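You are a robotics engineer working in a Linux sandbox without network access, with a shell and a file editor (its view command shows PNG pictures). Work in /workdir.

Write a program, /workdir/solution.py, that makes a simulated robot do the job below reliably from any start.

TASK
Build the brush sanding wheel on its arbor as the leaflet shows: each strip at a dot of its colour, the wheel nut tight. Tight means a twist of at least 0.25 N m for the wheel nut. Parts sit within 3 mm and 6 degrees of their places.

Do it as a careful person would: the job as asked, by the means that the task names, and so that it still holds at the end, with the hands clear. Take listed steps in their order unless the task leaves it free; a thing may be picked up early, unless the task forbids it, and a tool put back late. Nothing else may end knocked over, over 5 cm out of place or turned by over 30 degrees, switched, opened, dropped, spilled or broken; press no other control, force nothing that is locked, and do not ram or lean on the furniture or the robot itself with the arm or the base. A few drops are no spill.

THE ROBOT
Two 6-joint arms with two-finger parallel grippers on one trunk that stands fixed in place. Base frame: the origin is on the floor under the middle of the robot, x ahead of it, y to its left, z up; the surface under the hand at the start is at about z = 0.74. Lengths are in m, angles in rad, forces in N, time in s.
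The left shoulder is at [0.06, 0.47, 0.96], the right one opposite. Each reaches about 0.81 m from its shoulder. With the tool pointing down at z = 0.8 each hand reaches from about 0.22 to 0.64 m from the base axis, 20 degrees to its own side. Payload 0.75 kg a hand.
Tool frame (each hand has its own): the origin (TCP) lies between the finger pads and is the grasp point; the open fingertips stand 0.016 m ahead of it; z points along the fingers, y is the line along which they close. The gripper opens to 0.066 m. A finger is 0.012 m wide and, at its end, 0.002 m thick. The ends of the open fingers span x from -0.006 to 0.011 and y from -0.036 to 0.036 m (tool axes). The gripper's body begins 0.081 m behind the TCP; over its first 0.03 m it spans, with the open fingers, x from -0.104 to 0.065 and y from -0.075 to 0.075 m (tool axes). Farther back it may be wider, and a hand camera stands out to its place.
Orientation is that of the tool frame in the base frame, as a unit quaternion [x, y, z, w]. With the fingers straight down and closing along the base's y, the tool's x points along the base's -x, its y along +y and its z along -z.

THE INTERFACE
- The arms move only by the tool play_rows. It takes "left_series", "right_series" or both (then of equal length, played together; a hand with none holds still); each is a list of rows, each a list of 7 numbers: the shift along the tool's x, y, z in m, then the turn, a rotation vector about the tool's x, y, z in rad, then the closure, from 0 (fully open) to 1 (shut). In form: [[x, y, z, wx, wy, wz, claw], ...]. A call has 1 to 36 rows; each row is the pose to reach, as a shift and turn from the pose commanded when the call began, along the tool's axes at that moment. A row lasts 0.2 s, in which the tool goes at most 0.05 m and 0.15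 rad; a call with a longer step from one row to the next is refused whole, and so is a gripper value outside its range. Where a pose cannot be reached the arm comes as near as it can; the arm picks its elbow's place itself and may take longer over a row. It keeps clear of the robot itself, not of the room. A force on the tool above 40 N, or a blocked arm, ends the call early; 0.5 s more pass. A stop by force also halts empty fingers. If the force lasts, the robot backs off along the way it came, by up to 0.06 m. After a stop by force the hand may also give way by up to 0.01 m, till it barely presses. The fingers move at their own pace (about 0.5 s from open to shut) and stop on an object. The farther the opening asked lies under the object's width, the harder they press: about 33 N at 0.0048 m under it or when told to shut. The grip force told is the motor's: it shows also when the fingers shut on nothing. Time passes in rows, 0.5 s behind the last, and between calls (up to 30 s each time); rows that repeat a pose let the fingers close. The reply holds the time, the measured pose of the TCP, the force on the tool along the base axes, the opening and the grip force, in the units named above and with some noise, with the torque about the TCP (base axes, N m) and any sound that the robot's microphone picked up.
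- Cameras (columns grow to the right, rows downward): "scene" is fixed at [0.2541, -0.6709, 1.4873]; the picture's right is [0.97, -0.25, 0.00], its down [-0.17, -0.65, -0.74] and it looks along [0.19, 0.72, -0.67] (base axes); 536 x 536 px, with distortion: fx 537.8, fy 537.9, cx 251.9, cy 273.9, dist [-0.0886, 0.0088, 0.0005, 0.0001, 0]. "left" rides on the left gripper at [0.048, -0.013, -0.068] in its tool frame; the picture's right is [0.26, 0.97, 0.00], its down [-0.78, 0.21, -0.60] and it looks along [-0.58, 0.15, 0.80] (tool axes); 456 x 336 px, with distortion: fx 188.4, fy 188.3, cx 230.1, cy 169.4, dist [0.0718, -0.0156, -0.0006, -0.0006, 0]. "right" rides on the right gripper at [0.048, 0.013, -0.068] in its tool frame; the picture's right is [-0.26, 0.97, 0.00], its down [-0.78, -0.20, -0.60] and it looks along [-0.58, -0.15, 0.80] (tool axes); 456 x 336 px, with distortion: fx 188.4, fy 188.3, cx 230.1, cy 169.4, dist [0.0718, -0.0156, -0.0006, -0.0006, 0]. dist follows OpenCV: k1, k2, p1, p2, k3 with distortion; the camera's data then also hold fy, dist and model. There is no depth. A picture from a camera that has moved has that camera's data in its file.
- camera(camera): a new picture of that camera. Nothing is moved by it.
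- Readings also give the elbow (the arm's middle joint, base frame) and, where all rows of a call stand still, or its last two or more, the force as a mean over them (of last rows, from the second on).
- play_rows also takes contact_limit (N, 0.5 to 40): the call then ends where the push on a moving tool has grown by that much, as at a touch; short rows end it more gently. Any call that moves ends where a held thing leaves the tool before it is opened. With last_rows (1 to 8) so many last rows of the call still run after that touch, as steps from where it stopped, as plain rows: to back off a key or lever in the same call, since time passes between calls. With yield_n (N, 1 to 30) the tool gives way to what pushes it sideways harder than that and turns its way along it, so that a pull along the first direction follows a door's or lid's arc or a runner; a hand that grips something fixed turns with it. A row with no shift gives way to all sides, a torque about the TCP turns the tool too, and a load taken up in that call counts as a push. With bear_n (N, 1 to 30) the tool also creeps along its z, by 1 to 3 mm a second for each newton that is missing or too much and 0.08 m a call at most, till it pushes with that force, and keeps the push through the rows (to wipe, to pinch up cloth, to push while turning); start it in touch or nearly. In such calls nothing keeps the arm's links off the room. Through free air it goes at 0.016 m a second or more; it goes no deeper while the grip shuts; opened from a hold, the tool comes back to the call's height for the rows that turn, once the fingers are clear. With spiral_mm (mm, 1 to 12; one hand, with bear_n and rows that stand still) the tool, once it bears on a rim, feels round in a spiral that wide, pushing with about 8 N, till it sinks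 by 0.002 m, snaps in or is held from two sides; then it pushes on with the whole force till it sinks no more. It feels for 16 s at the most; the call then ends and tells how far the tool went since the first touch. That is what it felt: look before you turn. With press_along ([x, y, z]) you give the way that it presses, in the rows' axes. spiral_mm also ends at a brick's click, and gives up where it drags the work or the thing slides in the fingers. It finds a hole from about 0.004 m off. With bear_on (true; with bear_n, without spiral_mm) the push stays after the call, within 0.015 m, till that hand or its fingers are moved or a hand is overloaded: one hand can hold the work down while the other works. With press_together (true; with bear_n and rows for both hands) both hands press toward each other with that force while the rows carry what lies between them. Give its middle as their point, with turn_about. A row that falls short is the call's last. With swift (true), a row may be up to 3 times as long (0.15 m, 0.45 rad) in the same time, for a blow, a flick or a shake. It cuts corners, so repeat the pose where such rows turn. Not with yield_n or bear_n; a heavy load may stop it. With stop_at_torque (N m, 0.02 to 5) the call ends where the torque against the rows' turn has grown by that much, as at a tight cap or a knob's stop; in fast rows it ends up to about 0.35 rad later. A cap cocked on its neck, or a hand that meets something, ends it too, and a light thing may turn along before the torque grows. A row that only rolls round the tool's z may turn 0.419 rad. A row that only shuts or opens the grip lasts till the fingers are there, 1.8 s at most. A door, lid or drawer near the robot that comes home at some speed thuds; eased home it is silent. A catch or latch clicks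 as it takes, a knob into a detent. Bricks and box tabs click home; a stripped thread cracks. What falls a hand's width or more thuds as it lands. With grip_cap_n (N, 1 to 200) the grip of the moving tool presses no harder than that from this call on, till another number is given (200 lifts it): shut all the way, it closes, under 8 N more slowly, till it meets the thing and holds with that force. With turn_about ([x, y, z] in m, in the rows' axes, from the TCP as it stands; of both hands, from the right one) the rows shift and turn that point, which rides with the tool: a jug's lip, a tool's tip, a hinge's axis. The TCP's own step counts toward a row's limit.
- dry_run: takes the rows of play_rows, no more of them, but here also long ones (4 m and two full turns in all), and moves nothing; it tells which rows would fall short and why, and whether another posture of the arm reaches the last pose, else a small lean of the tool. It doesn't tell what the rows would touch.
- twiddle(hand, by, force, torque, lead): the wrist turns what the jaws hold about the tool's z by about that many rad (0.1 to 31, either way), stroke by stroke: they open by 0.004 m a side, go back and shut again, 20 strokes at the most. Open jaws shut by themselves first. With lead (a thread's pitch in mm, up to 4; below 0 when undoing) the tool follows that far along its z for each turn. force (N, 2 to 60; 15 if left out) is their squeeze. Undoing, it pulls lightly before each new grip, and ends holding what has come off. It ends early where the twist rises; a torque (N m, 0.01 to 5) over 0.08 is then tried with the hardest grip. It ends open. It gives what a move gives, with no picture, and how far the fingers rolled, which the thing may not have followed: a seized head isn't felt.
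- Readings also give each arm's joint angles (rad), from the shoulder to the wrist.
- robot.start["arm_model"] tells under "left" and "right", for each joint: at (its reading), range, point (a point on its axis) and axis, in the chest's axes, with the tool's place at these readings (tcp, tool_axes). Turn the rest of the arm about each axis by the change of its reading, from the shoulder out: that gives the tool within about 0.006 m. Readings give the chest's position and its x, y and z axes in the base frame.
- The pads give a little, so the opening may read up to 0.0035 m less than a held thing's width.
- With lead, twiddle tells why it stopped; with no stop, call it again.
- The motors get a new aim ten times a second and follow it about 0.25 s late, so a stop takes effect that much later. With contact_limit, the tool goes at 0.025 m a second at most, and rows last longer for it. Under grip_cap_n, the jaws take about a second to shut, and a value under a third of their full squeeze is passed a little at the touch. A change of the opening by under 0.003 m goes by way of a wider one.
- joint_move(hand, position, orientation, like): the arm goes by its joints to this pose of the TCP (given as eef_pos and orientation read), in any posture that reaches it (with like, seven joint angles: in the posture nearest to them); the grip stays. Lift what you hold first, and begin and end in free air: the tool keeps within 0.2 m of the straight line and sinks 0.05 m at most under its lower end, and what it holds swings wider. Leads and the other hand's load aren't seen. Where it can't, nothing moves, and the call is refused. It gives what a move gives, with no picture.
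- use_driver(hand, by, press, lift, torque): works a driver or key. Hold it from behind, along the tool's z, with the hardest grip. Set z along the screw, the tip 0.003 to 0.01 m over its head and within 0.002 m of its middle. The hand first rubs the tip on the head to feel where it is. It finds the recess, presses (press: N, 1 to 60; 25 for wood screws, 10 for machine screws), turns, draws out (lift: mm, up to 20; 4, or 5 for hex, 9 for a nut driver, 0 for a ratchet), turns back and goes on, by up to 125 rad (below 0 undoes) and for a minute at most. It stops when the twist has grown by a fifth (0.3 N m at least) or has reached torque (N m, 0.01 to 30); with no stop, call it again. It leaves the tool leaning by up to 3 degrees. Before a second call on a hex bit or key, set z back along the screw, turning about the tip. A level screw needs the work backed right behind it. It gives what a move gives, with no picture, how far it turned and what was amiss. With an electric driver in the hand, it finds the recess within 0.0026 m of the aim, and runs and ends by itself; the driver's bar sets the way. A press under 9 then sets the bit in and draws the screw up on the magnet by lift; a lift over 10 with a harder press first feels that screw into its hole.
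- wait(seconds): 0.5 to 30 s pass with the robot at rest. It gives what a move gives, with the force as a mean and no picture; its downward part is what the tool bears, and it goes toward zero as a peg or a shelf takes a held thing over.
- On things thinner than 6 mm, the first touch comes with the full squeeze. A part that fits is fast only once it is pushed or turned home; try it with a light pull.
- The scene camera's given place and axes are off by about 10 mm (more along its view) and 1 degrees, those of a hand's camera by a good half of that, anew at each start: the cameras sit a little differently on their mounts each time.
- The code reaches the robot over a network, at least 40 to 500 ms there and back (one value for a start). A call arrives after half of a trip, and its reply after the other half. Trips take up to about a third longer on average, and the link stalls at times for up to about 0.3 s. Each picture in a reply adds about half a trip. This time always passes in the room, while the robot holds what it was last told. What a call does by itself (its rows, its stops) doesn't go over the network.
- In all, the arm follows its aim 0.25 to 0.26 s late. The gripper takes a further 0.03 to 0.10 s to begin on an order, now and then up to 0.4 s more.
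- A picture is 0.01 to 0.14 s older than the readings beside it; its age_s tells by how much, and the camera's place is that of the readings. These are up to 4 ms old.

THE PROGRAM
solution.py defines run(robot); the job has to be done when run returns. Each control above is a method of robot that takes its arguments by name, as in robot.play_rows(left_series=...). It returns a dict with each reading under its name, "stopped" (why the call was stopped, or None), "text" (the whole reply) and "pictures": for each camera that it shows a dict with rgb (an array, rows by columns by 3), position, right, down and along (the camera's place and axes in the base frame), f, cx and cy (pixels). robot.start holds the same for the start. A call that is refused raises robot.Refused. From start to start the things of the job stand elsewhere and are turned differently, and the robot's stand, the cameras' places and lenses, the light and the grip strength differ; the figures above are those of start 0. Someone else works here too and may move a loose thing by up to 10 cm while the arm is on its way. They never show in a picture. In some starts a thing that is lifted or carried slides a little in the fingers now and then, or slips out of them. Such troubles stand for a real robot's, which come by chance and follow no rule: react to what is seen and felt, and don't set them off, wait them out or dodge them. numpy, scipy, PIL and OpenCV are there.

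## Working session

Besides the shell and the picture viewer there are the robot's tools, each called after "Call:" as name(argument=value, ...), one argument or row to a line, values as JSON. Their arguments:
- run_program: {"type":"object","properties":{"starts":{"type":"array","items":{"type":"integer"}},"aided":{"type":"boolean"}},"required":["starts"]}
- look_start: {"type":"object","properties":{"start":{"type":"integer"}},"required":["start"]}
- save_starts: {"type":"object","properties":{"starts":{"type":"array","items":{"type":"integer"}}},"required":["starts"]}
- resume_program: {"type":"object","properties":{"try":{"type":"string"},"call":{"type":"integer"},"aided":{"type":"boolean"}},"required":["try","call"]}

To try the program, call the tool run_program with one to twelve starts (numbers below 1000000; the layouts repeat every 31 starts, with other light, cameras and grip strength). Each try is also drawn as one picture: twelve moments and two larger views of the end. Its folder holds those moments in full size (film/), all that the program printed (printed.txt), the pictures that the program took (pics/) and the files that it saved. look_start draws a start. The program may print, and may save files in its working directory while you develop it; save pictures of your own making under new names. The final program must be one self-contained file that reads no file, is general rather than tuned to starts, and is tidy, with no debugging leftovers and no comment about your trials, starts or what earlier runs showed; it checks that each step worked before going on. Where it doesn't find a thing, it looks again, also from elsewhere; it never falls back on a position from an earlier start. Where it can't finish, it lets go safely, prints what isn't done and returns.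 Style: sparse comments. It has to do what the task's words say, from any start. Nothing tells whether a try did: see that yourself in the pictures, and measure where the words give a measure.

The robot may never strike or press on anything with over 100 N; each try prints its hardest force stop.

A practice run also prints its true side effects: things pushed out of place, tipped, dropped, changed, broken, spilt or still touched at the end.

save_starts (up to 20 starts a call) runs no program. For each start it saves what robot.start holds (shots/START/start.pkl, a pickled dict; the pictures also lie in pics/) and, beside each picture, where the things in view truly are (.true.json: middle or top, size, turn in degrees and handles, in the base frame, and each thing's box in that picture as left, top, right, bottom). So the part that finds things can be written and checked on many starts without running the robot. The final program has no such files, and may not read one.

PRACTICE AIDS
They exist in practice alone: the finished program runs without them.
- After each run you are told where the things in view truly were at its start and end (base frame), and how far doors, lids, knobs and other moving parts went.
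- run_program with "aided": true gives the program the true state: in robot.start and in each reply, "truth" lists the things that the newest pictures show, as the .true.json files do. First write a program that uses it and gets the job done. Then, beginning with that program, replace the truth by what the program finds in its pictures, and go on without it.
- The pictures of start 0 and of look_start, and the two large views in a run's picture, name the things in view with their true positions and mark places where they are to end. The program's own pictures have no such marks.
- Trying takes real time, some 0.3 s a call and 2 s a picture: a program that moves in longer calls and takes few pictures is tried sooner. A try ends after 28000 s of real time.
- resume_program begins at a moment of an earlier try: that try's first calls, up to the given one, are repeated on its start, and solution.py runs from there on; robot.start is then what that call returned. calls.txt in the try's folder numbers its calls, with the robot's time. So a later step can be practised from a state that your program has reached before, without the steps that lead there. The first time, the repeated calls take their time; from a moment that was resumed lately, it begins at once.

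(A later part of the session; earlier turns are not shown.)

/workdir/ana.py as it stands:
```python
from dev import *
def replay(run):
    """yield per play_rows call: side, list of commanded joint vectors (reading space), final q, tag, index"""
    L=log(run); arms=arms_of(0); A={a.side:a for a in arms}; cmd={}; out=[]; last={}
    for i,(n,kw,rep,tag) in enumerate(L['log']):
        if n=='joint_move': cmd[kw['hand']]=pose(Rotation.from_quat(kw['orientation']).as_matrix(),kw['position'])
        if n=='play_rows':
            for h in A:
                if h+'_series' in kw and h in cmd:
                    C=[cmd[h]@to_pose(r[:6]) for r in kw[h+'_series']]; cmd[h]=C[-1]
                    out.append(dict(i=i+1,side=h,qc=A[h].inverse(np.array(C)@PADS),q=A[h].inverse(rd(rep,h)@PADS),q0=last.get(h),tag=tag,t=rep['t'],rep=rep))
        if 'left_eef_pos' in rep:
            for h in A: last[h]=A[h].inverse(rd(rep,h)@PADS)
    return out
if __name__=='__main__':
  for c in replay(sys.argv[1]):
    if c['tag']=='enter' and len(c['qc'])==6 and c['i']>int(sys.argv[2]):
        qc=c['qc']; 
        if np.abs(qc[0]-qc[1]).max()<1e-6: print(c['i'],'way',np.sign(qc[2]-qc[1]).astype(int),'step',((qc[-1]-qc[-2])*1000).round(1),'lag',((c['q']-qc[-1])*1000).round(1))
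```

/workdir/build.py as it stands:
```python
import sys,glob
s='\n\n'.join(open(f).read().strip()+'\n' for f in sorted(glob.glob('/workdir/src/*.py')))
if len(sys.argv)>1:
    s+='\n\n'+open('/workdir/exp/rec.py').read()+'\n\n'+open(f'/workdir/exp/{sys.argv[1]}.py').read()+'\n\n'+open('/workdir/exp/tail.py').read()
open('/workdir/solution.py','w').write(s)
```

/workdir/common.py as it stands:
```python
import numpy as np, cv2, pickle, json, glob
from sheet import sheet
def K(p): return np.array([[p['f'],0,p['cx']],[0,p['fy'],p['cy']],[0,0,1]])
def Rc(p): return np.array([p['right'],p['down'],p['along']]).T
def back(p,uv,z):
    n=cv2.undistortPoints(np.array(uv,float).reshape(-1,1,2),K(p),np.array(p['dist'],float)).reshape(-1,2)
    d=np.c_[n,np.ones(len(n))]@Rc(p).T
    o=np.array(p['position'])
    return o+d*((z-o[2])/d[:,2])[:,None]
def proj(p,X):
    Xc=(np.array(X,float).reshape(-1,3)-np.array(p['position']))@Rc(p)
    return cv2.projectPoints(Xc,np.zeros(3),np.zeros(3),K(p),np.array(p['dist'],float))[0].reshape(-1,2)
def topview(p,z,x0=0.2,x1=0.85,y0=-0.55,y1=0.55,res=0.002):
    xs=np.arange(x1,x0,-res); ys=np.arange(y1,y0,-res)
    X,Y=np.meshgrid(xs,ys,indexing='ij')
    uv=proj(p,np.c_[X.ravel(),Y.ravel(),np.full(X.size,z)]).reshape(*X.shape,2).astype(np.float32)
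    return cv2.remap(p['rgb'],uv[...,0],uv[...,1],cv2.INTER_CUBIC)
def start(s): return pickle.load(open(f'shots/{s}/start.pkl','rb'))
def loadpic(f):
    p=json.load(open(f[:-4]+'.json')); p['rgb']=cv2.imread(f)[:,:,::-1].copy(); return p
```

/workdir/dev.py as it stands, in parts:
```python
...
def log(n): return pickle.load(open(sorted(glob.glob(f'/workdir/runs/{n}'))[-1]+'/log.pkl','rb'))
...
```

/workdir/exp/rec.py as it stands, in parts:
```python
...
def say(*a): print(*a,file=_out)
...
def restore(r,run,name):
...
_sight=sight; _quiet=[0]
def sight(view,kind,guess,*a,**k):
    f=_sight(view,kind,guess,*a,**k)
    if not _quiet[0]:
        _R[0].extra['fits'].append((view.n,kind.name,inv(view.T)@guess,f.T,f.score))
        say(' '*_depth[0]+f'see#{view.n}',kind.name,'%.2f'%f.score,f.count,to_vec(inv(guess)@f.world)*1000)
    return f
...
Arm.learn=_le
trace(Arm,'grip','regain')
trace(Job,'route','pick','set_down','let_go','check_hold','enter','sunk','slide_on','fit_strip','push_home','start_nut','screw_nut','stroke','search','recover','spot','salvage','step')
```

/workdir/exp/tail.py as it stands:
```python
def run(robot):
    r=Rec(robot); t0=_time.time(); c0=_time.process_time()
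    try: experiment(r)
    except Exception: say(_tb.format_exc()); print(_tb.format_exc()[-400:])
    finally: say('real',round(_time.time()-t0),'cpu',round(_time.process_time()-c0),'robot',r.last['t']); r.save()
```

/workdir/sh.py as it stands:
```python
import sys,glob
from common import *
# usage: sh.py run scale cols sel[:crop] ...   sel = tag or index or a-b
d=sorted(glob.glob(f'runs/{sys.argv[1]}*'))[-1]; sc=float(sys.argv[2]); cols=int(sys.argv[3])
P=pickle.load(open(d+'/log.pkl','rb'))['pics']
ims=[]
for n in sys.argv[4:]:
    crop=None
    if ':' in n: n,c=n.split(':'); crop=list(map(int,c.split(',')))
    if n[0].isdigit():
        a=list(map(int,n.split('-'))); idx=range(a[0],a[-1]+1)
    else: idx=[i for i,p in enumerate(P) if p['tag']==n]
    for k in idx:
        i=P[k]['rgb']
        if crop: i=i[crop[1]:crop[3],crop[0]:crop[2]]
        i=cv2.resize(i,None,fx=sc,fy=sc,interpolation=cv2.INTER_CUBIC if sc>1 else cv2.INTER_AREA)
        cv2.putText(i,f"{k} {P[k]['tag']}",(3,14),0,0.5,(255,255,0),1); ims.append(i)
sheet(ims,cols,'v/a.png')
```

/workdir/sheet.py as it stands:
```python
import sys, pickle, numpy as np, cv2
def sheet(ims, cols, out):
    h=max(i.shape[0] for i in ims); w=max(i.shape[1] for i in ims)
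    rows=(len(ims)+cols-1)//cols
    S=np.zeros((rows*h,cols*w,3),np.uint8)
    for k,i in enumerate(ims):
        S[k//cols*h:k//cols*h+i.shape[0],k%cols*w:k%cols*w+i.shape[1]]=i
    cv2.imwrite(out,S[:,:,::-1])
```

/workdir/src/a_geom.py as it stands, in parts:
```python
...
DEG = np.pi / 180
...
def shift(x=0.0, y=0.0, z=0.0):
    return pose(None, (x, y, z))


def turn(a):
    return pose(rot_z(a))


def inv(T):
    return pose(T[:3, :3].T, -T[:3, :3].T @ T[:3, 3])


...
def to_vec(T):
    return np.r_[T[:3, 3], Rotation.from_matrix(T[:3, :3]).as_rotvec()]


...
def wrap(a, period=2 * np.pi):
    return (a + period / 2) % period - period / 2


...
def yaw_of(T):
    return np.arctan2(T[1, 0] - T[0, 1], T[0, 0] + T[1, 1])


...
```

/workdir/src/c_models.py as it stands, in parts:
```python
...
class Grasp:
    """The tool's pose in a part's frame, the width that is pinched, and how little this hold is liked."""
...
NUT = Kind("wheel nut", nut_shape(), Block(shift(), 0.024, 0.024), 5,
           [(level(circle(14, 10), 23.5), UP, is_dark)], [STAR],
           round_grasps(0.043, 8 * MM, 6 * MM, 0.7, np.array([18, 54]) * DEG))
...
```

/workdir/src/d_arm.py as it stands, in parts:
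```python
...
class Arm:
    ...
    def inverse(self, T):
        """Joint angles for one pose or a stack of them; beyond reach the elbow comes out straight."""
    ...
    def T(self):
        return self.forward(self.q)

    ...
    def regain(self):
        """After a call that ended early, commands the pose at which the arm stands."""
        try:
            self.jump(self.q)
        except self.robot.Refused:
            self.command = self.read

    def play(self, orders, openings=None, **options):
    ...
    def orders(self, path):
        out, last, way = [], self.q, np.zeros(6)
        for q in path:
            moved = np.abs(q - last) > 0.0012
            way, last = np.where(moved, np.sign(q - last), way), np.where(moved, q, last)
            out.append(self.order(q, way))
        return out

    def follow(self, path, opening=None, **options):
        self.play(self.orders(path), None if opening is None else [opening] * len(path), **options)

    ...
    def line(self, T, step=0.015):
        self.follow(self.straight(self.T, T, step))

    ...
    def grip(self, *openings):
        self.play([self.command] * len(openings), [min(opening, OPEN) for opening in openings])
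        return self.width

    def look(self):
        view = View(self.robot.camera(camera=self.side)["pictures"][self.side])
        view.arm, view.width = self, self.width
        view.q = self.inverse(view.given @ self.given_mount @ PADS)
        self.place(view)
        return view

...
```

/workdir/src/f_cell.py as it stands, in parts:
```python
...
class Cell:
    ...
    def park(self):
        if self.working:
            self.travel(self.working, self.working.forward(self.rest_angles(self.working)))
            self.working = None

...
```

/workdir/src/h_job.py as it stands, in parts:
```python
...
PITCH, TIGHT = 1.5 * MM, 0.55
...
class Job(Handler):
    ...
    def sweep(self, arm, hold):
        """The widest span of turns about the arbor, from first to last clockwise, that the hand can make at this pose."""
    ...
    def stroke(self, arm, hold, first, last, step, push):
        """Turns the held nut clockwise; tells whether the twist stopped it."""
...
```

View /workdir/v/a.png

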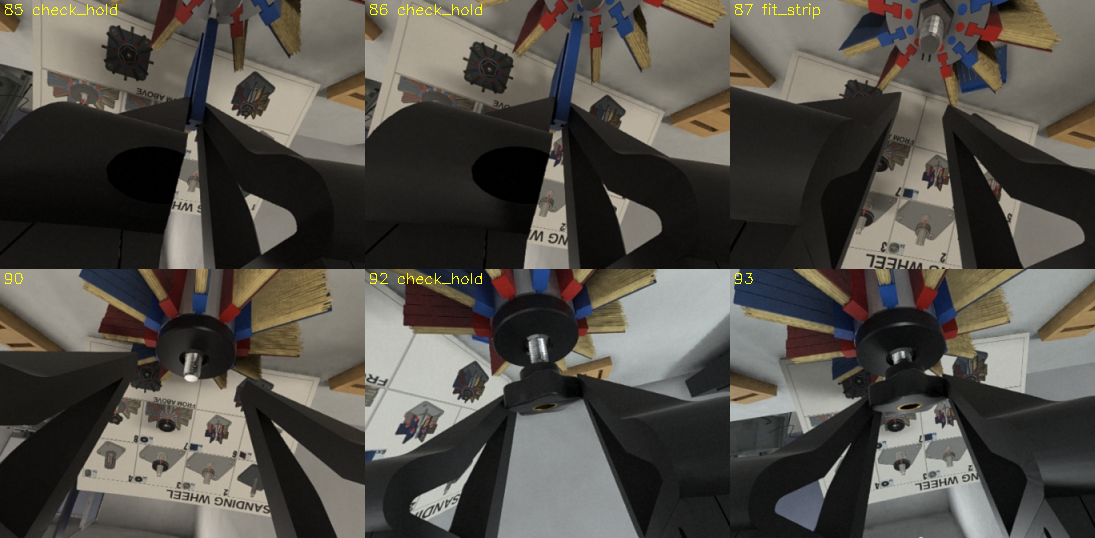

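```bash
cd /workdir && python3 sh.py 015_start14 1.1 4 41:100,0,380,170 48:100,0,380,170 54:100,0,380,170 59:100,0,380,170 64:100,0,380,170 69:100,0,380,170 75:100,0,380,170 80:100,0,380,170 47:100,0,380,170 73:100,0,380,170 74:100,0,380,170 79:100,0,380,170; grep -h 'see#.* hub' runs/015_start1[24]/out.txt | cut -c1-90 | awk '{printf "%s %s %s | ",$1,$3,$4}'; sed -n '/checkpoint f2/,/checkpoint f1/p' runs/015_start14/out.txt | grep -E 'see|miss|=' | tail -22 | cut -c1-130
```

```text
see#30 0.91 315 | see#31 0.95 307 | see#32 0.82 306 | see#34 0.81 255 | see#39 0.51 161 | see#42 0.82 245 | see#47 0.56 158 | see#52 0.74 210 | see#57 0.73 208 | see#62 0.52 149 | see#65 0.79 255 | see#70 0.84 255 | see#75 0.78 242 | see#80 0.64 183 | see#85 0.08 36 | see#86 0.16 57 | see#30 0.87 309 | see#31 0.75 307 | see#32 0.79 309 | see#34 0.51 148 | see#37 0.80 229 | see#40 0.59 168 | see#43 0.83 240 | see#44 0.86 253 | see#47 0.09 36 | see#50 0.76 221 | see#53 0.68 194 | see#58 0.51 147 | see#63 0.84 235 | see#68 0.69 205 | see#73 0.31 112 | see#74 0.30 108 | see#79 0.05 18 |   see#73 fine strip 0.88 275 [ -1.1   1.   -0.    3.4  18.6 -11.5]
 see#73 hub 0.31 112 [  0.2   0.   -0.9   1.1   2.5 -23.3]
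  miss [-0.6  0.3 -5.7]
  miss [-1.3  0.4 -1.4]
  miss [-1.   0.6 -1.1]
  miss [3.  0.5 2.6]
   = 0.0006317
   = 0.0004717
  = False
  see#74 fine strip 0.85 275 [ 0.1 -0.  -0.1  2.  -1.2  0.6]
 see#74 hub 0.30 108 [ 0.6 -0.4 -0.8 -2.5  1.7 -9.3]
  miss [-1.   0.3 -4.4]
  miss [-0.9 -1.8  1.5]
  miss [0.5 0.2 0.5]
   = 0.009538
   = 0.009538
  = True
  = 0.02327
   = 0.066
 see#75 fine strip 0.36 335 [ -2.5   3.4   5.2 -37.8  32.8 -13.4]
 = 4
== checkpoint f1 call 390 t 1173.1
```

View /workdir/v/a.png

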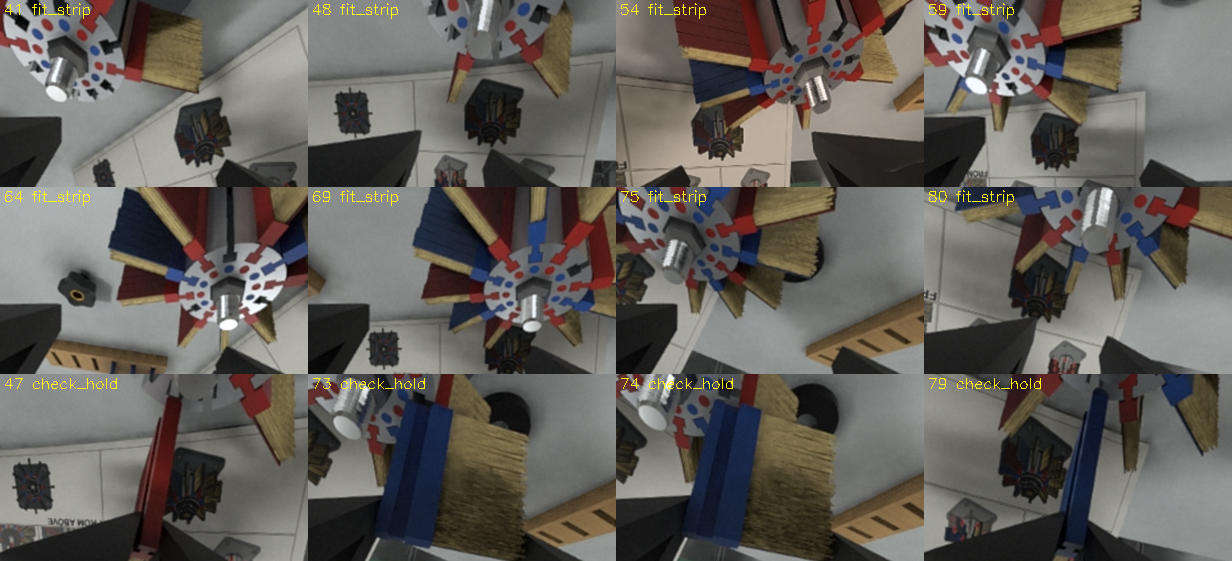

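```bash
cd /workdir && grep 'checkpoint nut' runs/015_start14/out.txt; sed -n '/checkpoint flange2/,$p' runs/015_start14/out.txt | cut -c1-140 | tail -24; tail -8 runs/015_start14/calls.txt | cut -c1-150; cat > exp/e7.py <<'E'
def experiment(r):
    job=restore(r,'015_start14','nut'); arm=next(a for a in job.arms if a.load); nut=arm.load
    g=Grasp(np.array([-0.006,0,0.011]),0,40*DEG,0.043); axis=shift(*job.plate[:3,3]); height=(arm.T@nut.held)[2,3]-axis[2,3]; h=arm.side
    nut.T=arm.T@nut.held; arm.load=None; first,last=job.sweep(arm,shift(z=height)@g.T); say('sweep',first/DEG,last/DEG)
    def bearing(): return np.arctan2(-arm.T[1,2],-arm.T[0,2])
    def info(tag,T): say(tag,'w%.1f'%(arm.width*1000),'off',(arm.T[:3,3]-T[:3,3])*1000,'rot',to_vec(arm.T@inv(T))[3:]*1000,'F',np.array(arm.reply[h+'_wrist_force']),'M',np.array(arm.reply[h+'_torque'])*100,arm.reply['stopped'],[k for k in arm.reply if 'sound' in k or 'heard' in k])
    yaw=yaw_of(nut.T); stops=0
    for k in range(45):
        hold=shift(z=height)@g.T
        arm.grip(0.05,0.064); b=first+wrap(bearing()-first+1.0)-1.0
        arm.follow(list(arm.inverse(np.array([axis@turn(a)@hold for a in np.linspace(b,first,int(abs(first-b)/0.12)+2)[1:]]))))
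        if k%2==0 or stops:
            v=arm.look(); fits=[sight(v,NUT,axis@shift(z=height)@turn(yaw+d*DEG),[0.002,0.002,0.003,0.03,0.03,0.15]) for d in (0,18,36,54)] if 0 else [_sight(v,NUT,axis@shift(z=height)@turn(yaw+d*DEG),[0.002,0.002,0.003,0.03,0.03,0.15],0.003) for d in (0,18,36,54)]
            f=max(fits,key=lambda f:f.score); say(k,'#%d'%v.n,'%.2f'%f.score,to_vec(inv(axis)@f.world@turn(-yaw_of(f.world)))[:5]*1000,'yaw %.0f'%(yaw_of(f.world)/DEG%72))
            height=0.5*height+0.5*(f.world[2,3]-axis[2,3])
        arm.grip(0); info(' grip',axis@turn(first)@hold)
        tight=job.stroke(arm,hold,first,last,0.08,0.003); info(' turn',axis@turn(last)@hold)
        if tight: stops+=1; say('stop at',wrap(first-bearing())/DEG,[e[2]['text'][:400] for e in r.log[-2:-1]])
        else: height-=(first-last)/2/np.pi*PITCH
        if stops>=3: break
    arm.grip(0.05,0.066); arm.line(arm.T@shift(z=-0.04)); job.park()
E
sed -i "s/'stroke',//; s/^trace(Arm,'grip','regain')/trace(Arm,'regain')/" exp/rec.py; python3 build.py e7
```

```text
== checkpoint nut call 459 t 1397.5
  see#85 wheel nut 0.64 86 [  0.1   1.6   1.   11.1  -0.9 -30.1]
  see#85 wheel nut 0.57 86 [   1.4    2.2    1.    52.4 -106.9  -27.2]
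  see#85 wheel nut 0.53 87 [-0.6  1.1  1.2  9.4 87.4 -4.1]
  see#85 wheel nut 0.31 78 [ -2.7   1.   -2.7 -48.5 -30.9 -13.4]
  see#85 wheel nut 0.24 87 [ -2.5   0.7   1.1 -27.8  19.6   9.2]
  see#85 wheel nut 0.30 79 [  0.8  -0.3  -0.8 -80.1  13.  -27. ]
  see#85 wheel nut 0.14 56 [-0.1 -1.2 -1.9  9.3 22.7 -5.2]
 miss [ 0.4 -0.6 -6.8]
 miss [ 0.1 -1.7 -5.6]
 miss [-1.4  0.9 -0.3]
 miss [0.1 0.  1.3]
 >sunk right [532.8 33.1 864.7 -117] @458 t1393
  = -0.0005232
 >stroke right [5.5 0.5 145.8 -159] -2.042 -3.229 0.06 0.007 @458 t1393
  = False
 >sunk right [532.8 33.1 864.7 -117] @459 t1398
  = 0.002226
 = (right g(17,40))
== checkpoint nut call 459 t 1397.5
>let_go right 0.066 @460 t1398
 >grip 0.0462 0.0502 0.066 @460 t1398
  = 0.066
see#87 wheel nut 0.62 92 [ -0.2   0.5  -1.2   8.1 -45.5  34.8]
real 1393 cpu 67 robot 1408.7
457 1388.5 s play_rows
458 1392.7 s play_rows
459 1397.5 s play_rows
460 1397.8 s camera
461 1400.1 s play_rows
462 1401.9 s play_rows
463 1402.1 s camera
464 1408.7 s play_rows
```

Call:
resume_program(
  try="015_start14",
  call=459,
  aided=true,
)

```text
start 14: the program ran to its end; ended at 1772 s after 157 calls; force stops 0; side effects: none; picture: runs/016_start14/film.png
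truly, at the start (base frame, m): spacer collar middle [0.426, -0.017, 0.748], turned -178.0 degrees; flange middle [0.547, 0.143, 0.745], turned -2.0 degrees; flange middle [0.544, -0.169, 0.745], turned 51.0 degrees; slotted hub middle [0.428, 0.137, 0.77], turned 146.0 degrees; coarse brush strip middle [0.429, 0.312, 0.778], turned -79.0 degrees; coarse brush strip middle [0.469, 0.32, 0.778], turned -79.0 degrees; coarse brush strip middle [0.508, 0.327, 0.778], turned -79.0 degrees; coarse brush strip middle [0.547, 0.335, 0.778], turned -79.0 degrees; coarse brush strip middle [0.586, 0.343, 0.778], turned -79.0 degrees; coarse brush strip middle [0.625, 0.351, 0.778], turned -79.0 degrees; fine brush strip middle [0.345, -0.299, 0.778], turned -82.0 degrees; fine brush strip middle [0.384, -0.294, 0.778], turned -82.0 degrees; fine brush strip middle [0.424, -0.289, 0.778], turned -82.0 degrees; fine brush strip middle [0.463, -0.283, 0.778], turned -82.0 degrees; fine brush strip middle [0.503, -0.278, 0.778], turned -82.0 degrees; fine brush strip middle [0.543, -0.273, 0.778], turned -82.0 degrees
truly, at the end (base frame, m): spacer collar middle [0.526, 0.031, 0.762], turned 179.0 degrees; flange middle [0.525, 0.032, 0.845], turned 18.0 degrees; flange middle [0.525, 0.032, 0.775], turned 109.0 degrees; slotted hub middle [0.525, 0.032, 0.81], turned -151.0 degrees; coarse brush strip middle [0.526, 0.079, 0.81], turned 89.0 degrees; coarse brush strip middle [0.484, 0.009, 0.81], turned -151.0 degrees; coarse brush strip middle [0.566, 0.054, 0.81], turned 29.0 degrees; coarse brush strip middle [0.485, 0.056, 0.81], turned 149.0 degrees; coarse brush strip middle [0.565, 0.008, 0.81], turned -31.0 degrees; coarse brush strip middle [0.524, -0.015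, 0.81], turned -91.0 degrees; fine brush strip middle [0.548, -0.009, 0.81], turned -61.0 degrees; fine brush strip middle [0.478, 0.033, 0.81], turned 179.0 degrees; fine brush strip middle [0.501, -0.008, 0.81], turned -121.0 degrees; fine brush strip middle [0.502, 0.073, 0.81], turned 119.0 degrees; fine brush strip middle [0.572, 0.031, 0.81], turned -1.0 degrees; wheel nut middle [0.526, 0.032, 0.862], turned -7.0 degrees
```

```bash
cd /workdir && grep -v regain runs/016_start14/out.txt | cut -c1-520 | sed 's/  */ /g' | awk 'NR<14 || /^[0-9]/ {print; next} {a[NR]=$0} END{print "..."; for(i=NR-22;i<=NR;i++) if(a[i]) print a[i]}'
```

```text
restored 1397.5 1398.8 0.0030000000000000027
sweep -99.22313997090671 -167.22313997090671
0 #0 0.66 [ 0.3 0. 120. -9.1 1.2] yaw 32
 grip w42.6 off [-0.9 0.2 0.4] rot [2.1 1.7 6.3] F [3.9 3.3 3.7] M [-22. -4. -1.] None []
 turn w42.2 off [0.7 1.3 0.6] rot [10.1 0.1 4.3] F [-11.2 -19.4 0.6] M [24. 13. 22.] None []
 grip w42.6 off [-0.9 0.2 0.2] rot [-1. -1.8 7.8] F [-9.5 -7.4 0. ] M [ 3. -39. -20.] None []
 turn w42.2 off [0.7 1.4 0.5] rot [ 5.3 -3. 6.8] F [ -9.9 -16.9 0.4] M [23. -3. 16.] None []
2 #1 0.64 [ 0. -0.1 119.4 -2.6 11.8] yaw 33
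 grip w43.2 off [-0.7 -0.6 0.1] rot [-2. 1.6 3. ] F [-3. -3.4 2.9] M [-25. 11. 11.] None []
 turn w42.2 off [0.7 1.2 0.1] rot [ 9.3 -4.3 7.8] F [ -9.9 -16.7 -0.4] M [24. -3. 16.] None []
 grip w42.9 off [-0.5 0.7 0.5] rot [-0.9 2.5 5.2] F [-2.8 -3.2 4.4] M [-34. 9. 9.] None []
 turn w42.6 off [0.2 0.9 1. ] rot [ 9.8 -1.5 -0.3] F [-10.8 -17.9 0.4] M [38. -8. 22.] None []
4 #2 0.65 [ 0.6 0.5 118.9 -8.2 -3.9] yaw 35
6 #3 0.68 [ 0.4 0.5 117.7 -6.1 0.4] yaw 37
8 #4 0.66 [ 0.1 -0. 117.2 -11.6 -10.1] yaw 38
10 #5 0.64 [ 0.4 0. 116.5 -7.2 -7.5] yaw 37
12 #6 0.64 [ 0.1 0.1 116.1 -3.2 3.8] yaw 34
14 #7 0.60 [ 0.3 0.3 115.1 -7.6 -1.9] yaw 32
16 #8 0.62 [ 0.4 0.2 114.3 -1.2 -6.3] yaw 34
18 #9 0.64 [ 0.5 0.2 113.6 -9.7 -5.4] yaw 34
20 #10 0.66 [ 0.2 -0. 113.1 -9.2 -2.2] yaw 34
22 #11 0.61 [ 0.3 0.6 112.2 1.3 -0.3] yaw 35
24 #12 0.64 [ 0.3 0.4 111.7 -1.1 -5.4] yaw 33
26 #13 0.63 [ 0.2 0.4 110.8 -9.2 -2.5] yaw 37
28 #14 0.57 [ -0. 0.2 110.3 -26.4 16.9] yaw 41
30 #15 0.58 [ 0.3 -0. 109.6 2.2 2. ] yaw 49
31 #16 0.53 [ 0.3 -0. 109.5 -4.7 3.7] yaw 3
32 #17 0.52 [ 0.1 0.7 109. 11.8 -9.6] yaw 64
...
 grip w43.6 off [-0.4 0.3 0.9] rot [1.5 1.4 5.2] F [-14.3 -13.5 0.1] M [ 29. -13. -12.] None []
 turn w43.6 off [0.7 1. 0.9] rot [ 4.8 -1.6 -4.4] F [-13. -20.6 2.4] M [38. 6. 18.] None []
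 grip w44.2 off [ 0.1 0.2 -0.2] rot [-4.9 6. -0.4] F [-20.8 -17.8 1. ] M [ 8. -23. -11.] None []
 turn w44.2 off [0.6 0.4 0.3] rot [8.4 0.5 2.8] F [-12.1 -19.2 1.6] M [31. 1. 15.] None []
 grip w44.9 off [ 0.4 -1. 0.9] rot [-1.7 0.5 0.3] F [4.4 2. 5. ] M [-42. 11. 13.] None []
 turn w44.9 off [-0.1 -0.2 1.1] rot [4. 0.1 3.4] F [-13.8 -21.3 3.4] M [32. 2. 16.] None []
 grip w44.6 off [ 0.5 -0.6 0.7] rot [-1.3 -0. 1.5] F [-20.8 -16.9 0.4] M [ 25. -21. -20.] None []
 turn w44.6 off [0.4 0.1 0.9] rot [ 2.1 -0.2 2.8] F [-15.3 -22.9 2.9] M [34. 1. 23.] None []
 grip w44.2 off [1.1 0.4 0.6] rot [-4. 1.9 -1.8] F [-8.5 -7.4 1.3] M [-20. -4. 4.] None []
 turn w43.6 off [ 2.8 -0.7 0.2] rot [-34.7 -12.8 49.2] F [15.9 23.4 2. ] M [-23. 30. -17.] None []
stop at 67.67170534443531 ['t: 1736.4\nleft_eef_pos: [0.2946, 0.5178, 1.003]\nleft_orientation: [0.007, 1.0, -0.009, -0.014]\nleft_wrist_force: [0.4, 0.1, 0.5]\nleft_torque: [0.0, 0.0, 0.01]\nleft_gripper_width: 0.065\nleft_finger_force: 0.0\nleft_joint angles: [-0.209, -0.354, 0.0, 2.124, 0.01, 1.403, -0.227]\nleft_elbow: [0.0131, 0.4601, 1.2621]\nright_eef_pos: [0.5291, 0.0295, 0.8773]\nright_orientation: [-0.14, 0.928, 0.006, 0.344']
 grip w44.6 off [ 0.8 -1.9 0.4] rot [-2.8 -0.4 -1.9] F [6.2 3.9 4.6] M [-37. 20. 17.] None []
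 turn w41.3 off [ 7.1 -0. 0.6] rot [-21.1 -24.6 80.2] F [ 4.1 5. -0.6] M [36. -6. 38.] None []
stop at 65.1791213052575 ['t: 1751.2\nleft_eef_pos: [0.2946, 0.5178, 1.003]\nleft_orientation: [0.007, 1.0, -0.009, -0.014]\nleft_wrist_force: [1.2, 0.1, 0.6]\nleft_torque: [0.0, 0.01, 0.0]\nleft_gripper_width: 0.065\nleft_finger_force: 0.0\nleft_joint angles: [-0.209, -0.354, 0.0, 2.124, 0.01, 1.403, -0.227]\nleft_elbow: [0.0131, 0.4601, 1.2621]\nright_eef_pos: [0.5334, 0.0304, 0.8771]\nright_orientation: [-0.153, 0.924, 0.017, 0.35']
 grip w42.9 off [ 1.6 -1.1 1.1] rot [-3.4 -4.8 10.6] F [-19.2 -16.8 -0.3] M [ 21. -21. 2.] None []
 turn w43.2 off [ 4.7 -4.5 0.7] rot [ -19.7 -14.2 1193.5] F [11.3 8.8 -1.3] M [12. 71. 66.] None []
stop at 1.156774229030263 ['t: 1760.7\nleft_eef_pos: [0.2946, 0.5179, 1.003]\nleft_orientation: [0.007, 1.0, -0.009, -0.014]\nleft_wrist_force: [-0.2, 0.3, -0.6]\nleft_torque: [-0.01, -0.04, 0.0]\nleft_gripper_width: 0.065\nleft_finger_force: 0.0\nleft_joint angles: [-0.209, -0.354, 0.0, 2.124, 0.01, 1.403, -0.227]\nleft_elbow: [0.0131, 0.4601, 1.2621]\nright_eef_pos: [0.5233, 0.0306, 0.872]\nright_orientation: [-0.629, 0.709, 0.204, ']
real 480 cpu 2 robot 1771.4
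```

```bash
cd /workdir && python3 - <<'E'
from dev import *
L=log('016_start14')
print([(i,p['call']) for i,p in enumerate(L['pics'])][12:])
print([t for t in L['pics'][-1]['truth']['things'] if 'nut' in t['name']], L['pics'][-1]['truth'].keys())
for n,kw,rep,tag in L['log'][-22:]:
    if rep['stopped'] or any('sound' in k or 'hear' in k for k in rep): print(n,rep['stopped'],rep['text'][-200:])
E
grep -c . runs/016_start14/calls.txt; sed -n '1,3p;$p' runs/016_start14/calls.txt
cat > exp/e8.py <<'E'
def experiment(r):
    job=restore(r,'015_start14','nut'); arm=next(a for a in job.arms if a.load); nut=arm.load; arm.regain(); arm.closure=0
    g=Grasp(np.array([-0.006,0,0.011]),0,40*DEG,0.043); axis=shift(*job.plate[:3,3]); height=0.1105; h=arm.side
    nut.T=arm.T@nut.held; arm.load=None; first,last=job.sweep(arm,shift(z=height)@g.T); say('sweep',first/DEG,last/DEG)
    def bearing(): return np.arctan2(-arm.T[1,2],-arm.T[0,2])
    def info(tag,T): say(tag,'w%.1f'%(arm.width*1000),(arm.T[:3,3]-T[:3,3])*1000,'lag %.0f'%(to_vec(arm.T@inv(T))[5]*1000),'F',np.array(arm.reply[h+'_wrist_force']).round(),'M',(np.array(arm.reply[h+'_torque'])*100).round())
    for k in range(7):
        hold=shift(z=height)@g.T
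        arm.grip(0.05,0.064); b=first+wrap(bearing()-first+1.0)-1.0
        arm.follow(list(arm.inverse(np.array([axis@turn(a)@hold for a in np.linspace(b,first,int(abs(first-b)/0.12)+2)[1:]]))))
        v=arm.look(); say(k,[(t['yaw'],t['centre'][2]) for t in r.pics[-1]['truth']['things'] if 'nut' in t['name']])
        arm.grip(0); A=np.linspace(first,last,25); path=list(arm.inverse(np.array([axis@turn(a)@hold for a in A]))); O=arm.orders(path[1:])
        for j in range(0,24,4):
            arm.play(O[j:j+4]+[O[j+3]]*2)
            if k>=2 or j==12: info(' %d'%((first-A[j+4])/DEG),axis@turn(A[j+4])@hold)
            if to_vec(arm.T@inv(axis@turn(A[j+4])@hold))[5]>0.2: break
    arm.grip(0.05,0.066); arm.line(arm.T@shift(z=-0.04));v=arm.look(); say(k,[(t['yaw'],t['centre'][2]) for t in r.pics[-1]['truth']['things'] if 'nut' in t['name']])
E
python3 build.py e8
```

```text
[(12, 571), (13, 580), (14, 589), (15, 598), (16, 604), (17, 610)]
616
1 2.3 s joint_move
2 4.3 s joint_move
3 6.3 s play_rows
616 1771.4 s play_rowsTraceback (most recent call last):
  File "<stdin>", line 4, in <module>
TypeError: list indices must be integers or slices, not str
```

```bash
cd /workdir && sed -i "s/\['truth'\]\['things'\]/['truth']/g" exp/e8.py && python3 build.py e8 && python3 - <<'E'
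from dev import *
L=log('016_start14')
print([t for t in L['pics'][-1]['truth'] if 'nut' in t['name']])
print([[t['yaw'] for t in p['truth'] if 'nut' in t['name']] for p in L['pics']])
for n,kw,rep,tag in L['log'][-22:]:
    if rep['stopped'] or any('sound' in k or 'hear' in k for k in rep): print(n,rep['stopped'],rep['text'][-200:])
E
```

```text
[]
[[], [], [], [], [], [], [], [], [], [], [], [], [], [], [], [], [], []]
play_rows stopped in row 15 (right hand): the torque grew by the amount asked; the commanded pose is now the measured one on: [-0.0001, 0.0, 0.96]
chest axes: [[1.0, 0.0, 0.0], [0.0, 1.0, 0.0], [0.0, 0.0, 1.0]]
stopped in row 15 (right hand): the torque grew by the amount asked; the commanded pose is now the measured one
play_rows stopped in row 15 (right hand): the torque grew by the amount asked; the commanded pose is now the measured one 0.0, 0.96]
chest axes: [[1.0, -0.0001, 0.0001], [0.0001, 1.0, 0.0], [-0.0001, 0.0, 1.0]]
stopped in row 15 (right hand): the torque grew by the amount asked; the commanded pose is now the measured one
play_rows stopped in row 3 (right hand): the torque grew by the amount asked; the commanded pose is now the measured one 0002, 0.96]
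chest axes: [[1.0, 0.0, -0.0002], [0.0, 1.0, -0.0002], [0.0002, 0.0002, 1.0]]
stopped in row 3 (right hand): the torque grew by the amount asked; the commanded pose is now the measured one
```

Call:
resume_program(
  try="016_start14",
  call=579,
  aided=true,
)

```text
start 14: the program ran to its end; ended at 1823 s after 75 calls; force stops 0; side effects: none; picture: runs/017_start14/film.png
truly, at the start (base frame, m): spacer collar middle [0.426, -0.017, 0.748], turned -178.0 degrees; flange middle [0.547, 0.143, 0.745], turned -2.0 degrees; flange middle [0.544, -0.169, 0.745], turned 51.0 degrees; slotted hub middle [0.428, 0.137, 0.77], turned 146.0 degrees; coarse brush strip middle [0.429, 0.312, 0.778], turned -79.0 degrees; coarse brush strip middle [0.469, 0.32, 0.778], turned -79.0 degrees; coarse brush strip middle [0.508, 0.327, 0.778], turned -79.0 degrees; coarse brush strip middle [0.547, 0.335, 0.778], turned -79.0 degrees; coarse brush strip middle [0.586, 0.343, 0.778], turned -79.0 degrees; coarse brush strip middle [0.625, 0.351, 0.778], turned -79.0 degrees; fine brush strip middle [0.345, -0.299, 0.778], turned -82.0 degrees; fine brush strip middle [0.384, -0.294, 0.778], turned -82.0 degrees; fine brush strip middle [0.424, -0.289, 0.778], turned -82.0 degrees; fine brush strip middle [0.463, -0.283, 0.778], turned -82.0 degrees; fine brush strip middle [0.503, -0.278, 0.778], turned -82.0 degrees; fine brush strip middle [0.543, -0.273, 0.778], turned -82.0 degrees
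truly, at the end (base frame, m): flange middle [0.525, 0.032, 0.845], turned 17.0 degrees; flange middle [0.525, 0.032, 0.775], turned 109.0 degrees; slotted hub middle [0.525, 0.032, 0.81], turned -151.0 degrees; coarse brush strip middle [0.526, 0.079, 0.81], turned 89.0 degrees; coarse brush strip middle [0.484, 0.009, 0.81], turned -151.0 degrees; coarse brush strip middle [0.566, 0.054, 0.81], turned 29.0 degrees; coarse brush strip middle [0.485, 0.056, 0.81], turned 149.0 degrees; coarse brush strip middle [0.565, 0.007, 0.81], turned -31.0 degrees; coarse brush strip middle [0.524, -0.015, 0.81], turned -91.0 degrees; fine brush strip middle [0.548, -0.009, 0.81], turned -61.0 degrees; fine brush strip middle [0.549, 0.072, 0.81], turned 59.0 degrees; fine brush strip middle [0.478, 0.033, 0.81], turned 179.0 degrees; fine brush strip middle [0.501, -0.008, 0.81], turned -121.0 degrees; fine brush strip middle [0.502, 0.073, 0.81], turned 119.0 degrees; fine brush strip middle [0.572, 0.031, 0.81], turned -2.0 degrees; wheel nut middle [0.526, 0.032, 0.862], turned -4.0 degrees
```

```bash
cd /workdir && cat runs/017_start14/out.txt | sed 's/  */ /g' | cut -c1-110; python3 sh.py 017_start14 1.0 4 2-7:120,30,330,160
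```

```text
restored 1397.5 1684.8 1.7810000000000001
>regain @460 t1685
sweep -99.22313997090671 -167.22313997090671
0 [(-34.0, 0.863)]
 45 w43.6 [0.1 0.6 2.5] lag -2 F [-12. -16. 1.] M [ 37. -10. 10.]
1 [(-104.0, 0.863)]
 45 w44.6 [-1.2 -0.8 1.4] lag -4 F [-14. -18. 2.] M [43. -1. 12.]
2 [(-173.0, 0.863)]
 11 w44.9 [ 0.3 -0.5 1. ] lag 6 F [20. 18. -3.] M [-7. 39. 17.]
 22 w44.9 [-0.1 -0.5 0.7] lag -0 F [18. 17. -2.] M [-11. 43. 11.]
 33 w44.9 [-0. -0.4 1. ] lag -4 F [16. 17. -4.] M [-9. 34. -2.]
 45 w44.9 [ 0.1 -0.5 1.2] lag -3 F [-11. -14. 0.] M [37. -8. 10.]
 56 w44.9 [ 0.5 -0.5 1.4] lag 8 F [-13. -18. 0.] M [30. -9. 23.]
 67 w44.9 [0.6 0.2 1.3] lag -6 F [-13. -21. -0.] M [36. -8. 20.]
3 [(118.0, 0.862)]
 11 w44.9 [ 0. -1.6 0.8] lag 6 F [19. 16. -2.] M [-20. 43. 17.]
 22 w44.9 [-0.2 -1.4 0.7] lag 4 F [16. 15. -1.] M [-18. 44. 10.]
 33 w44.9 [-0.6 -1.3 0.6] lag 3 F [13. 13. -2.] M [-10. 34. -1.]
 45 w44.9 [-0.4 -1.1 0.9] lag -0 F [-14. -20. 3.] M [37. -2. 9.]
 56 w44.9 [-0.6 -1. 0.9] lag -8 F [-14. -20. -0.] M [ 31. -28. 22.]
 67 w44.9 [-0.6 -0.4 1.1] lag 3 F [-15. -21. 0.] M [27. -5. 24.]
4 [(49.0, 0.862)]
 11 w44.6 [ 0.5 -1.5 0.6] lag 6 F [20. 15. -2.] M [-8. 42. 18.]
 22 w43.2 [ 1.8 -0.6 0.7] lag 4 F [17. 16. -6.] M [11. 13. 5.]
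 33 w42.2 [ 2.1 -1. 1. ] lag 2 F [11. 12. -7.] M [ 34. -23. 7.]
 45 w42.2 [ 2. -1.3 1.3] lag 7 F [-11. -16. -0.] M [46. -5. 41.]
 56 w42.2 [ 1.7 -1.6 1.5] lag 20 F [-14. -20. 2.] M [48. 0. 71.]
 67 w43.2 [ 1.3 -1.1 1.9] lag 46 F [-14. -22. 1.] M [ 8. -1. 80.]
5 [(-1.0, 0.862)]
 11 w44.9 [1. 2.2 0.9] lag 31 F [29. 26. -6.] M [-25. 44. 79.]
 22 w43.9 [0.1 0.6 0.9] lag 6 F [24. 23. -5.] M [-11. 39. 20.]
 33 w42.6 [-0.2 1.3 0.4] lag 26 F [22. 23. -5.] M [-12. 47. 51.]
 45 w43.9 [0.8 0.7 1. ] lag 46 F [ -7. -11. -2.] M [ 32. -14. 78.]
 56 w42.6 [4. 0. 2.] lag 45 F [-3. -9. -5.] M [ 26. -31. 75.]
 67 w42.9 [ 2.4 -1. 2.1] lag 26 F [ -9. -18. -2.] M [29. -3. 68.]
6 [(-3.0, 0.862)]
 11 w44.9 [ 0.8 0.8 -0.4] lag 35 F [25. 22. -4.] M [-14. 33. 55.]
 22 w43.9 [0.5 1.2 0.1] lag 9 F [22. 22. -5.] M [-6. 40. 27.]
 33 w42.2 [-0.8 0.5 -0.1] lag 17 F [20. 19. -3.] M [-9. 62. 48.]
 45 w43.9 [0.6 0.9 0.5] lag 55 F [ -6. -13. -3.] M [38. -5. 98.]
 56 w42.6 [4.5 0.5 1.4] lag 38 F [ -4. -11. -4.] M [ 18. -35. 64.]
 67 w42.6 [ 4.3 -1. 1.5] lag 20 F [ -3. -13. -5.] M [ 23. -21. 44.]
6 [(-4.0, 0.862)]
real 349 cpu 1 robot 1822.0
```

View /workdir/v/a.png

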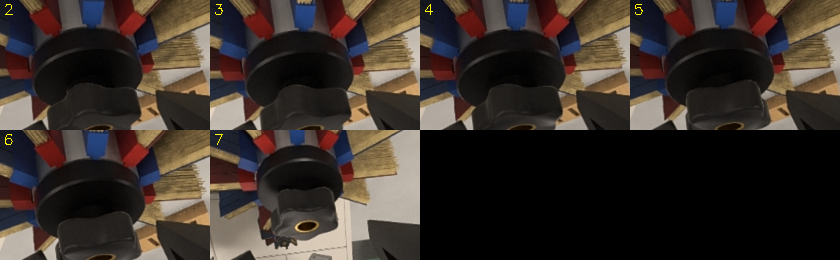

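```bash
cd /workdir && cat > t.py <<'E'
from ana import *
import collections
for run in ('015_start14','015_start12'):
    C=replay(run); G=[]; 
    for c in C:
        if c['tag']=='enter' and len(c['qc'])==19:
            qc=c['qc']; way=np.sign(qc[2]-qc[1]); lag=(c['q']-qc[-1])*1000; mv=(qc[-1]-qc[2])*1000
            if G and G[-1][-1][0]==c['i']-1: G[-1].append((c['i'],c['side'],way,lag,mv))
            else: G.append([(c['i'],c['side'],way,lag,mv)])
    D=np.concatenate([np.array([x[3] for x in g])-np.mean([x[3] for x in g],0) for g in G if len(g)>1]); n=sum(len(g)-1 for g in G)
    print(run,'within sd',np.sqrt((D**2).sum(0)/n),len(G),n)
    for g in G[3:12]:
        print(g[0][1][0],'move',g[0][4].round(0),'lag',*[x[3].round(0) for x in g[:3]])
E
python3 t.py
```

```text
015_start14 within sd [1.279 3.99  7.9   3.217 5.828 4.056] 17 61
l move [  0.   5.  11.  -4. -15.   8.] lag [-2.  8.  6.  8. -1. -5.] [-3.  5.  9.  7. -3. -5.] [ 0. 12.  1.  1.  5. -4.]
l move [  0.   4.  12.   2. -16.  -3.] lag [-2.  9.  5. -4. -0. -0.] [-4.  9. -3. -4.  7. -2.]
l move [ -0.   3.  14.   3. -17.  -5.] lag [-3. 15. -7. -2. 12.  1.] [ 1. 13.  0. -5.  5.  4.] [ -1.  21. -20.  -8.  19.   6.]
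l move [  0.  -2.  24.  -0. -18. -13.] lag [ -3.  43. -15.  -4.  14.   4.] [ -2.  48. -37.  -3.  28.  16.] [-2. 40.  0. -4.  5.  6.]
l move [  0.  -2.  24.  -0. -18. -13.] lag [ -2.  52. -41.  -4.  26.  14.] [-2. 36.  2. -2.  1.  1.] [ -2.  43. -13.  -5.  10.  11.]
l move [  0.   6.   9.  -4. -15.   6.] lag [-1. 14. -9.  9. 13. -9.] [-1. 15. -6.  4. 10. -3.] [ 3. 12. -5.  3. 14. -4.]
l move [ -0.   4.  13.  -6. -13.  12.] lag [-4. 12. -2.  8.  5. -6.] [-2. 12.  4.  9.  1. -7.] [ -5.  17.  -1.  11.   6. -13.]
r move [  0.   6.   9.  -5. -15.   6.] lag [ 1. 13. -3.  2. 10.  2.] [ 1. 11. -1.  3.  7. -5.] [-0. 12.  5.  7.  4. -4.]
l move [  0.   6.  10.  -2. -16.   3.] lag [-4. 14.  0.  7. 16. -6.] [ -4.  15. -12.   4.  18.  -8.] [-3.  8.  4.  1.  3. -4.]
015_start12 within sd [ 1.23   4.821 12.018  2.775  7.524  4.024] 16 44
l move [ -0.   2.  16.   1. -18.  -2.] lag [ 3.  9.  6. -1.  0.  4.] [  5.   4.  23.  -4. -10.   6.] [ 2.  8. -2. -3.  8.  7.]
l move [ -0.   6.  10.  -5. -14.   9.] lag [-3.  5.  4.  5.  0. -4.] [-1.  8.  4.  5.  5.  3.] [-1. -1.  1. -1. -3. -5.]
l move [  0.   1.  18.   1. -17. -10.] lag [ -3.  18. -11.  -6.  16.  11.] [-3.  8.  3. -4.  3.  3.] [-3. 10. -6. -2.  7.  0.]
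l move [  0.   4.  13.   3. -16.  -4.] lag [-1.  8. 11. -4. -2.  2.] [-2.  6. 12. -5. -0.  8.] [-0.  7.  7. -9.  3.  9.]
r move [ -0.   5.  11.  -5. -13.  11.] lag [-3.  3. 12.  5.  1.  1.] [-4.  6.  6. 11.  2. -4.] [-4.  5.  6.  9.  4. -0.]
r move [  0.   4.  13.   5. -16.  -7.] lag [-0.  9.  7. -8. -1.  7.] [-2.  7.  8. -2.  6.  1.] [-2.  1. 23.  1. -8. -3.]
l move [ -0.   6.  10.  -2. -16.   3.] lag [-0.  4.  5.  0.  3. -1.] [-0. 10.  0.  2.  6. -2.] [-1. 10. -1. -1.  9.  2.]
r move [ -0.   1.  18.  -2. -19.   4.] lag [-2. 10.  3.  1.  8. -2.] [-3. 10.  3.  9.  8. -2.] [-2.  8.  9.  3.  0. -1.]
l move [  0.   5.  11.   4. -14.  -8.] lag [-2. 10. -3. -6.  9.  7.] [ 0.  3.  9. -8. -3.  8.] [  2.   2.  11. -13.  -8.   8.]
```

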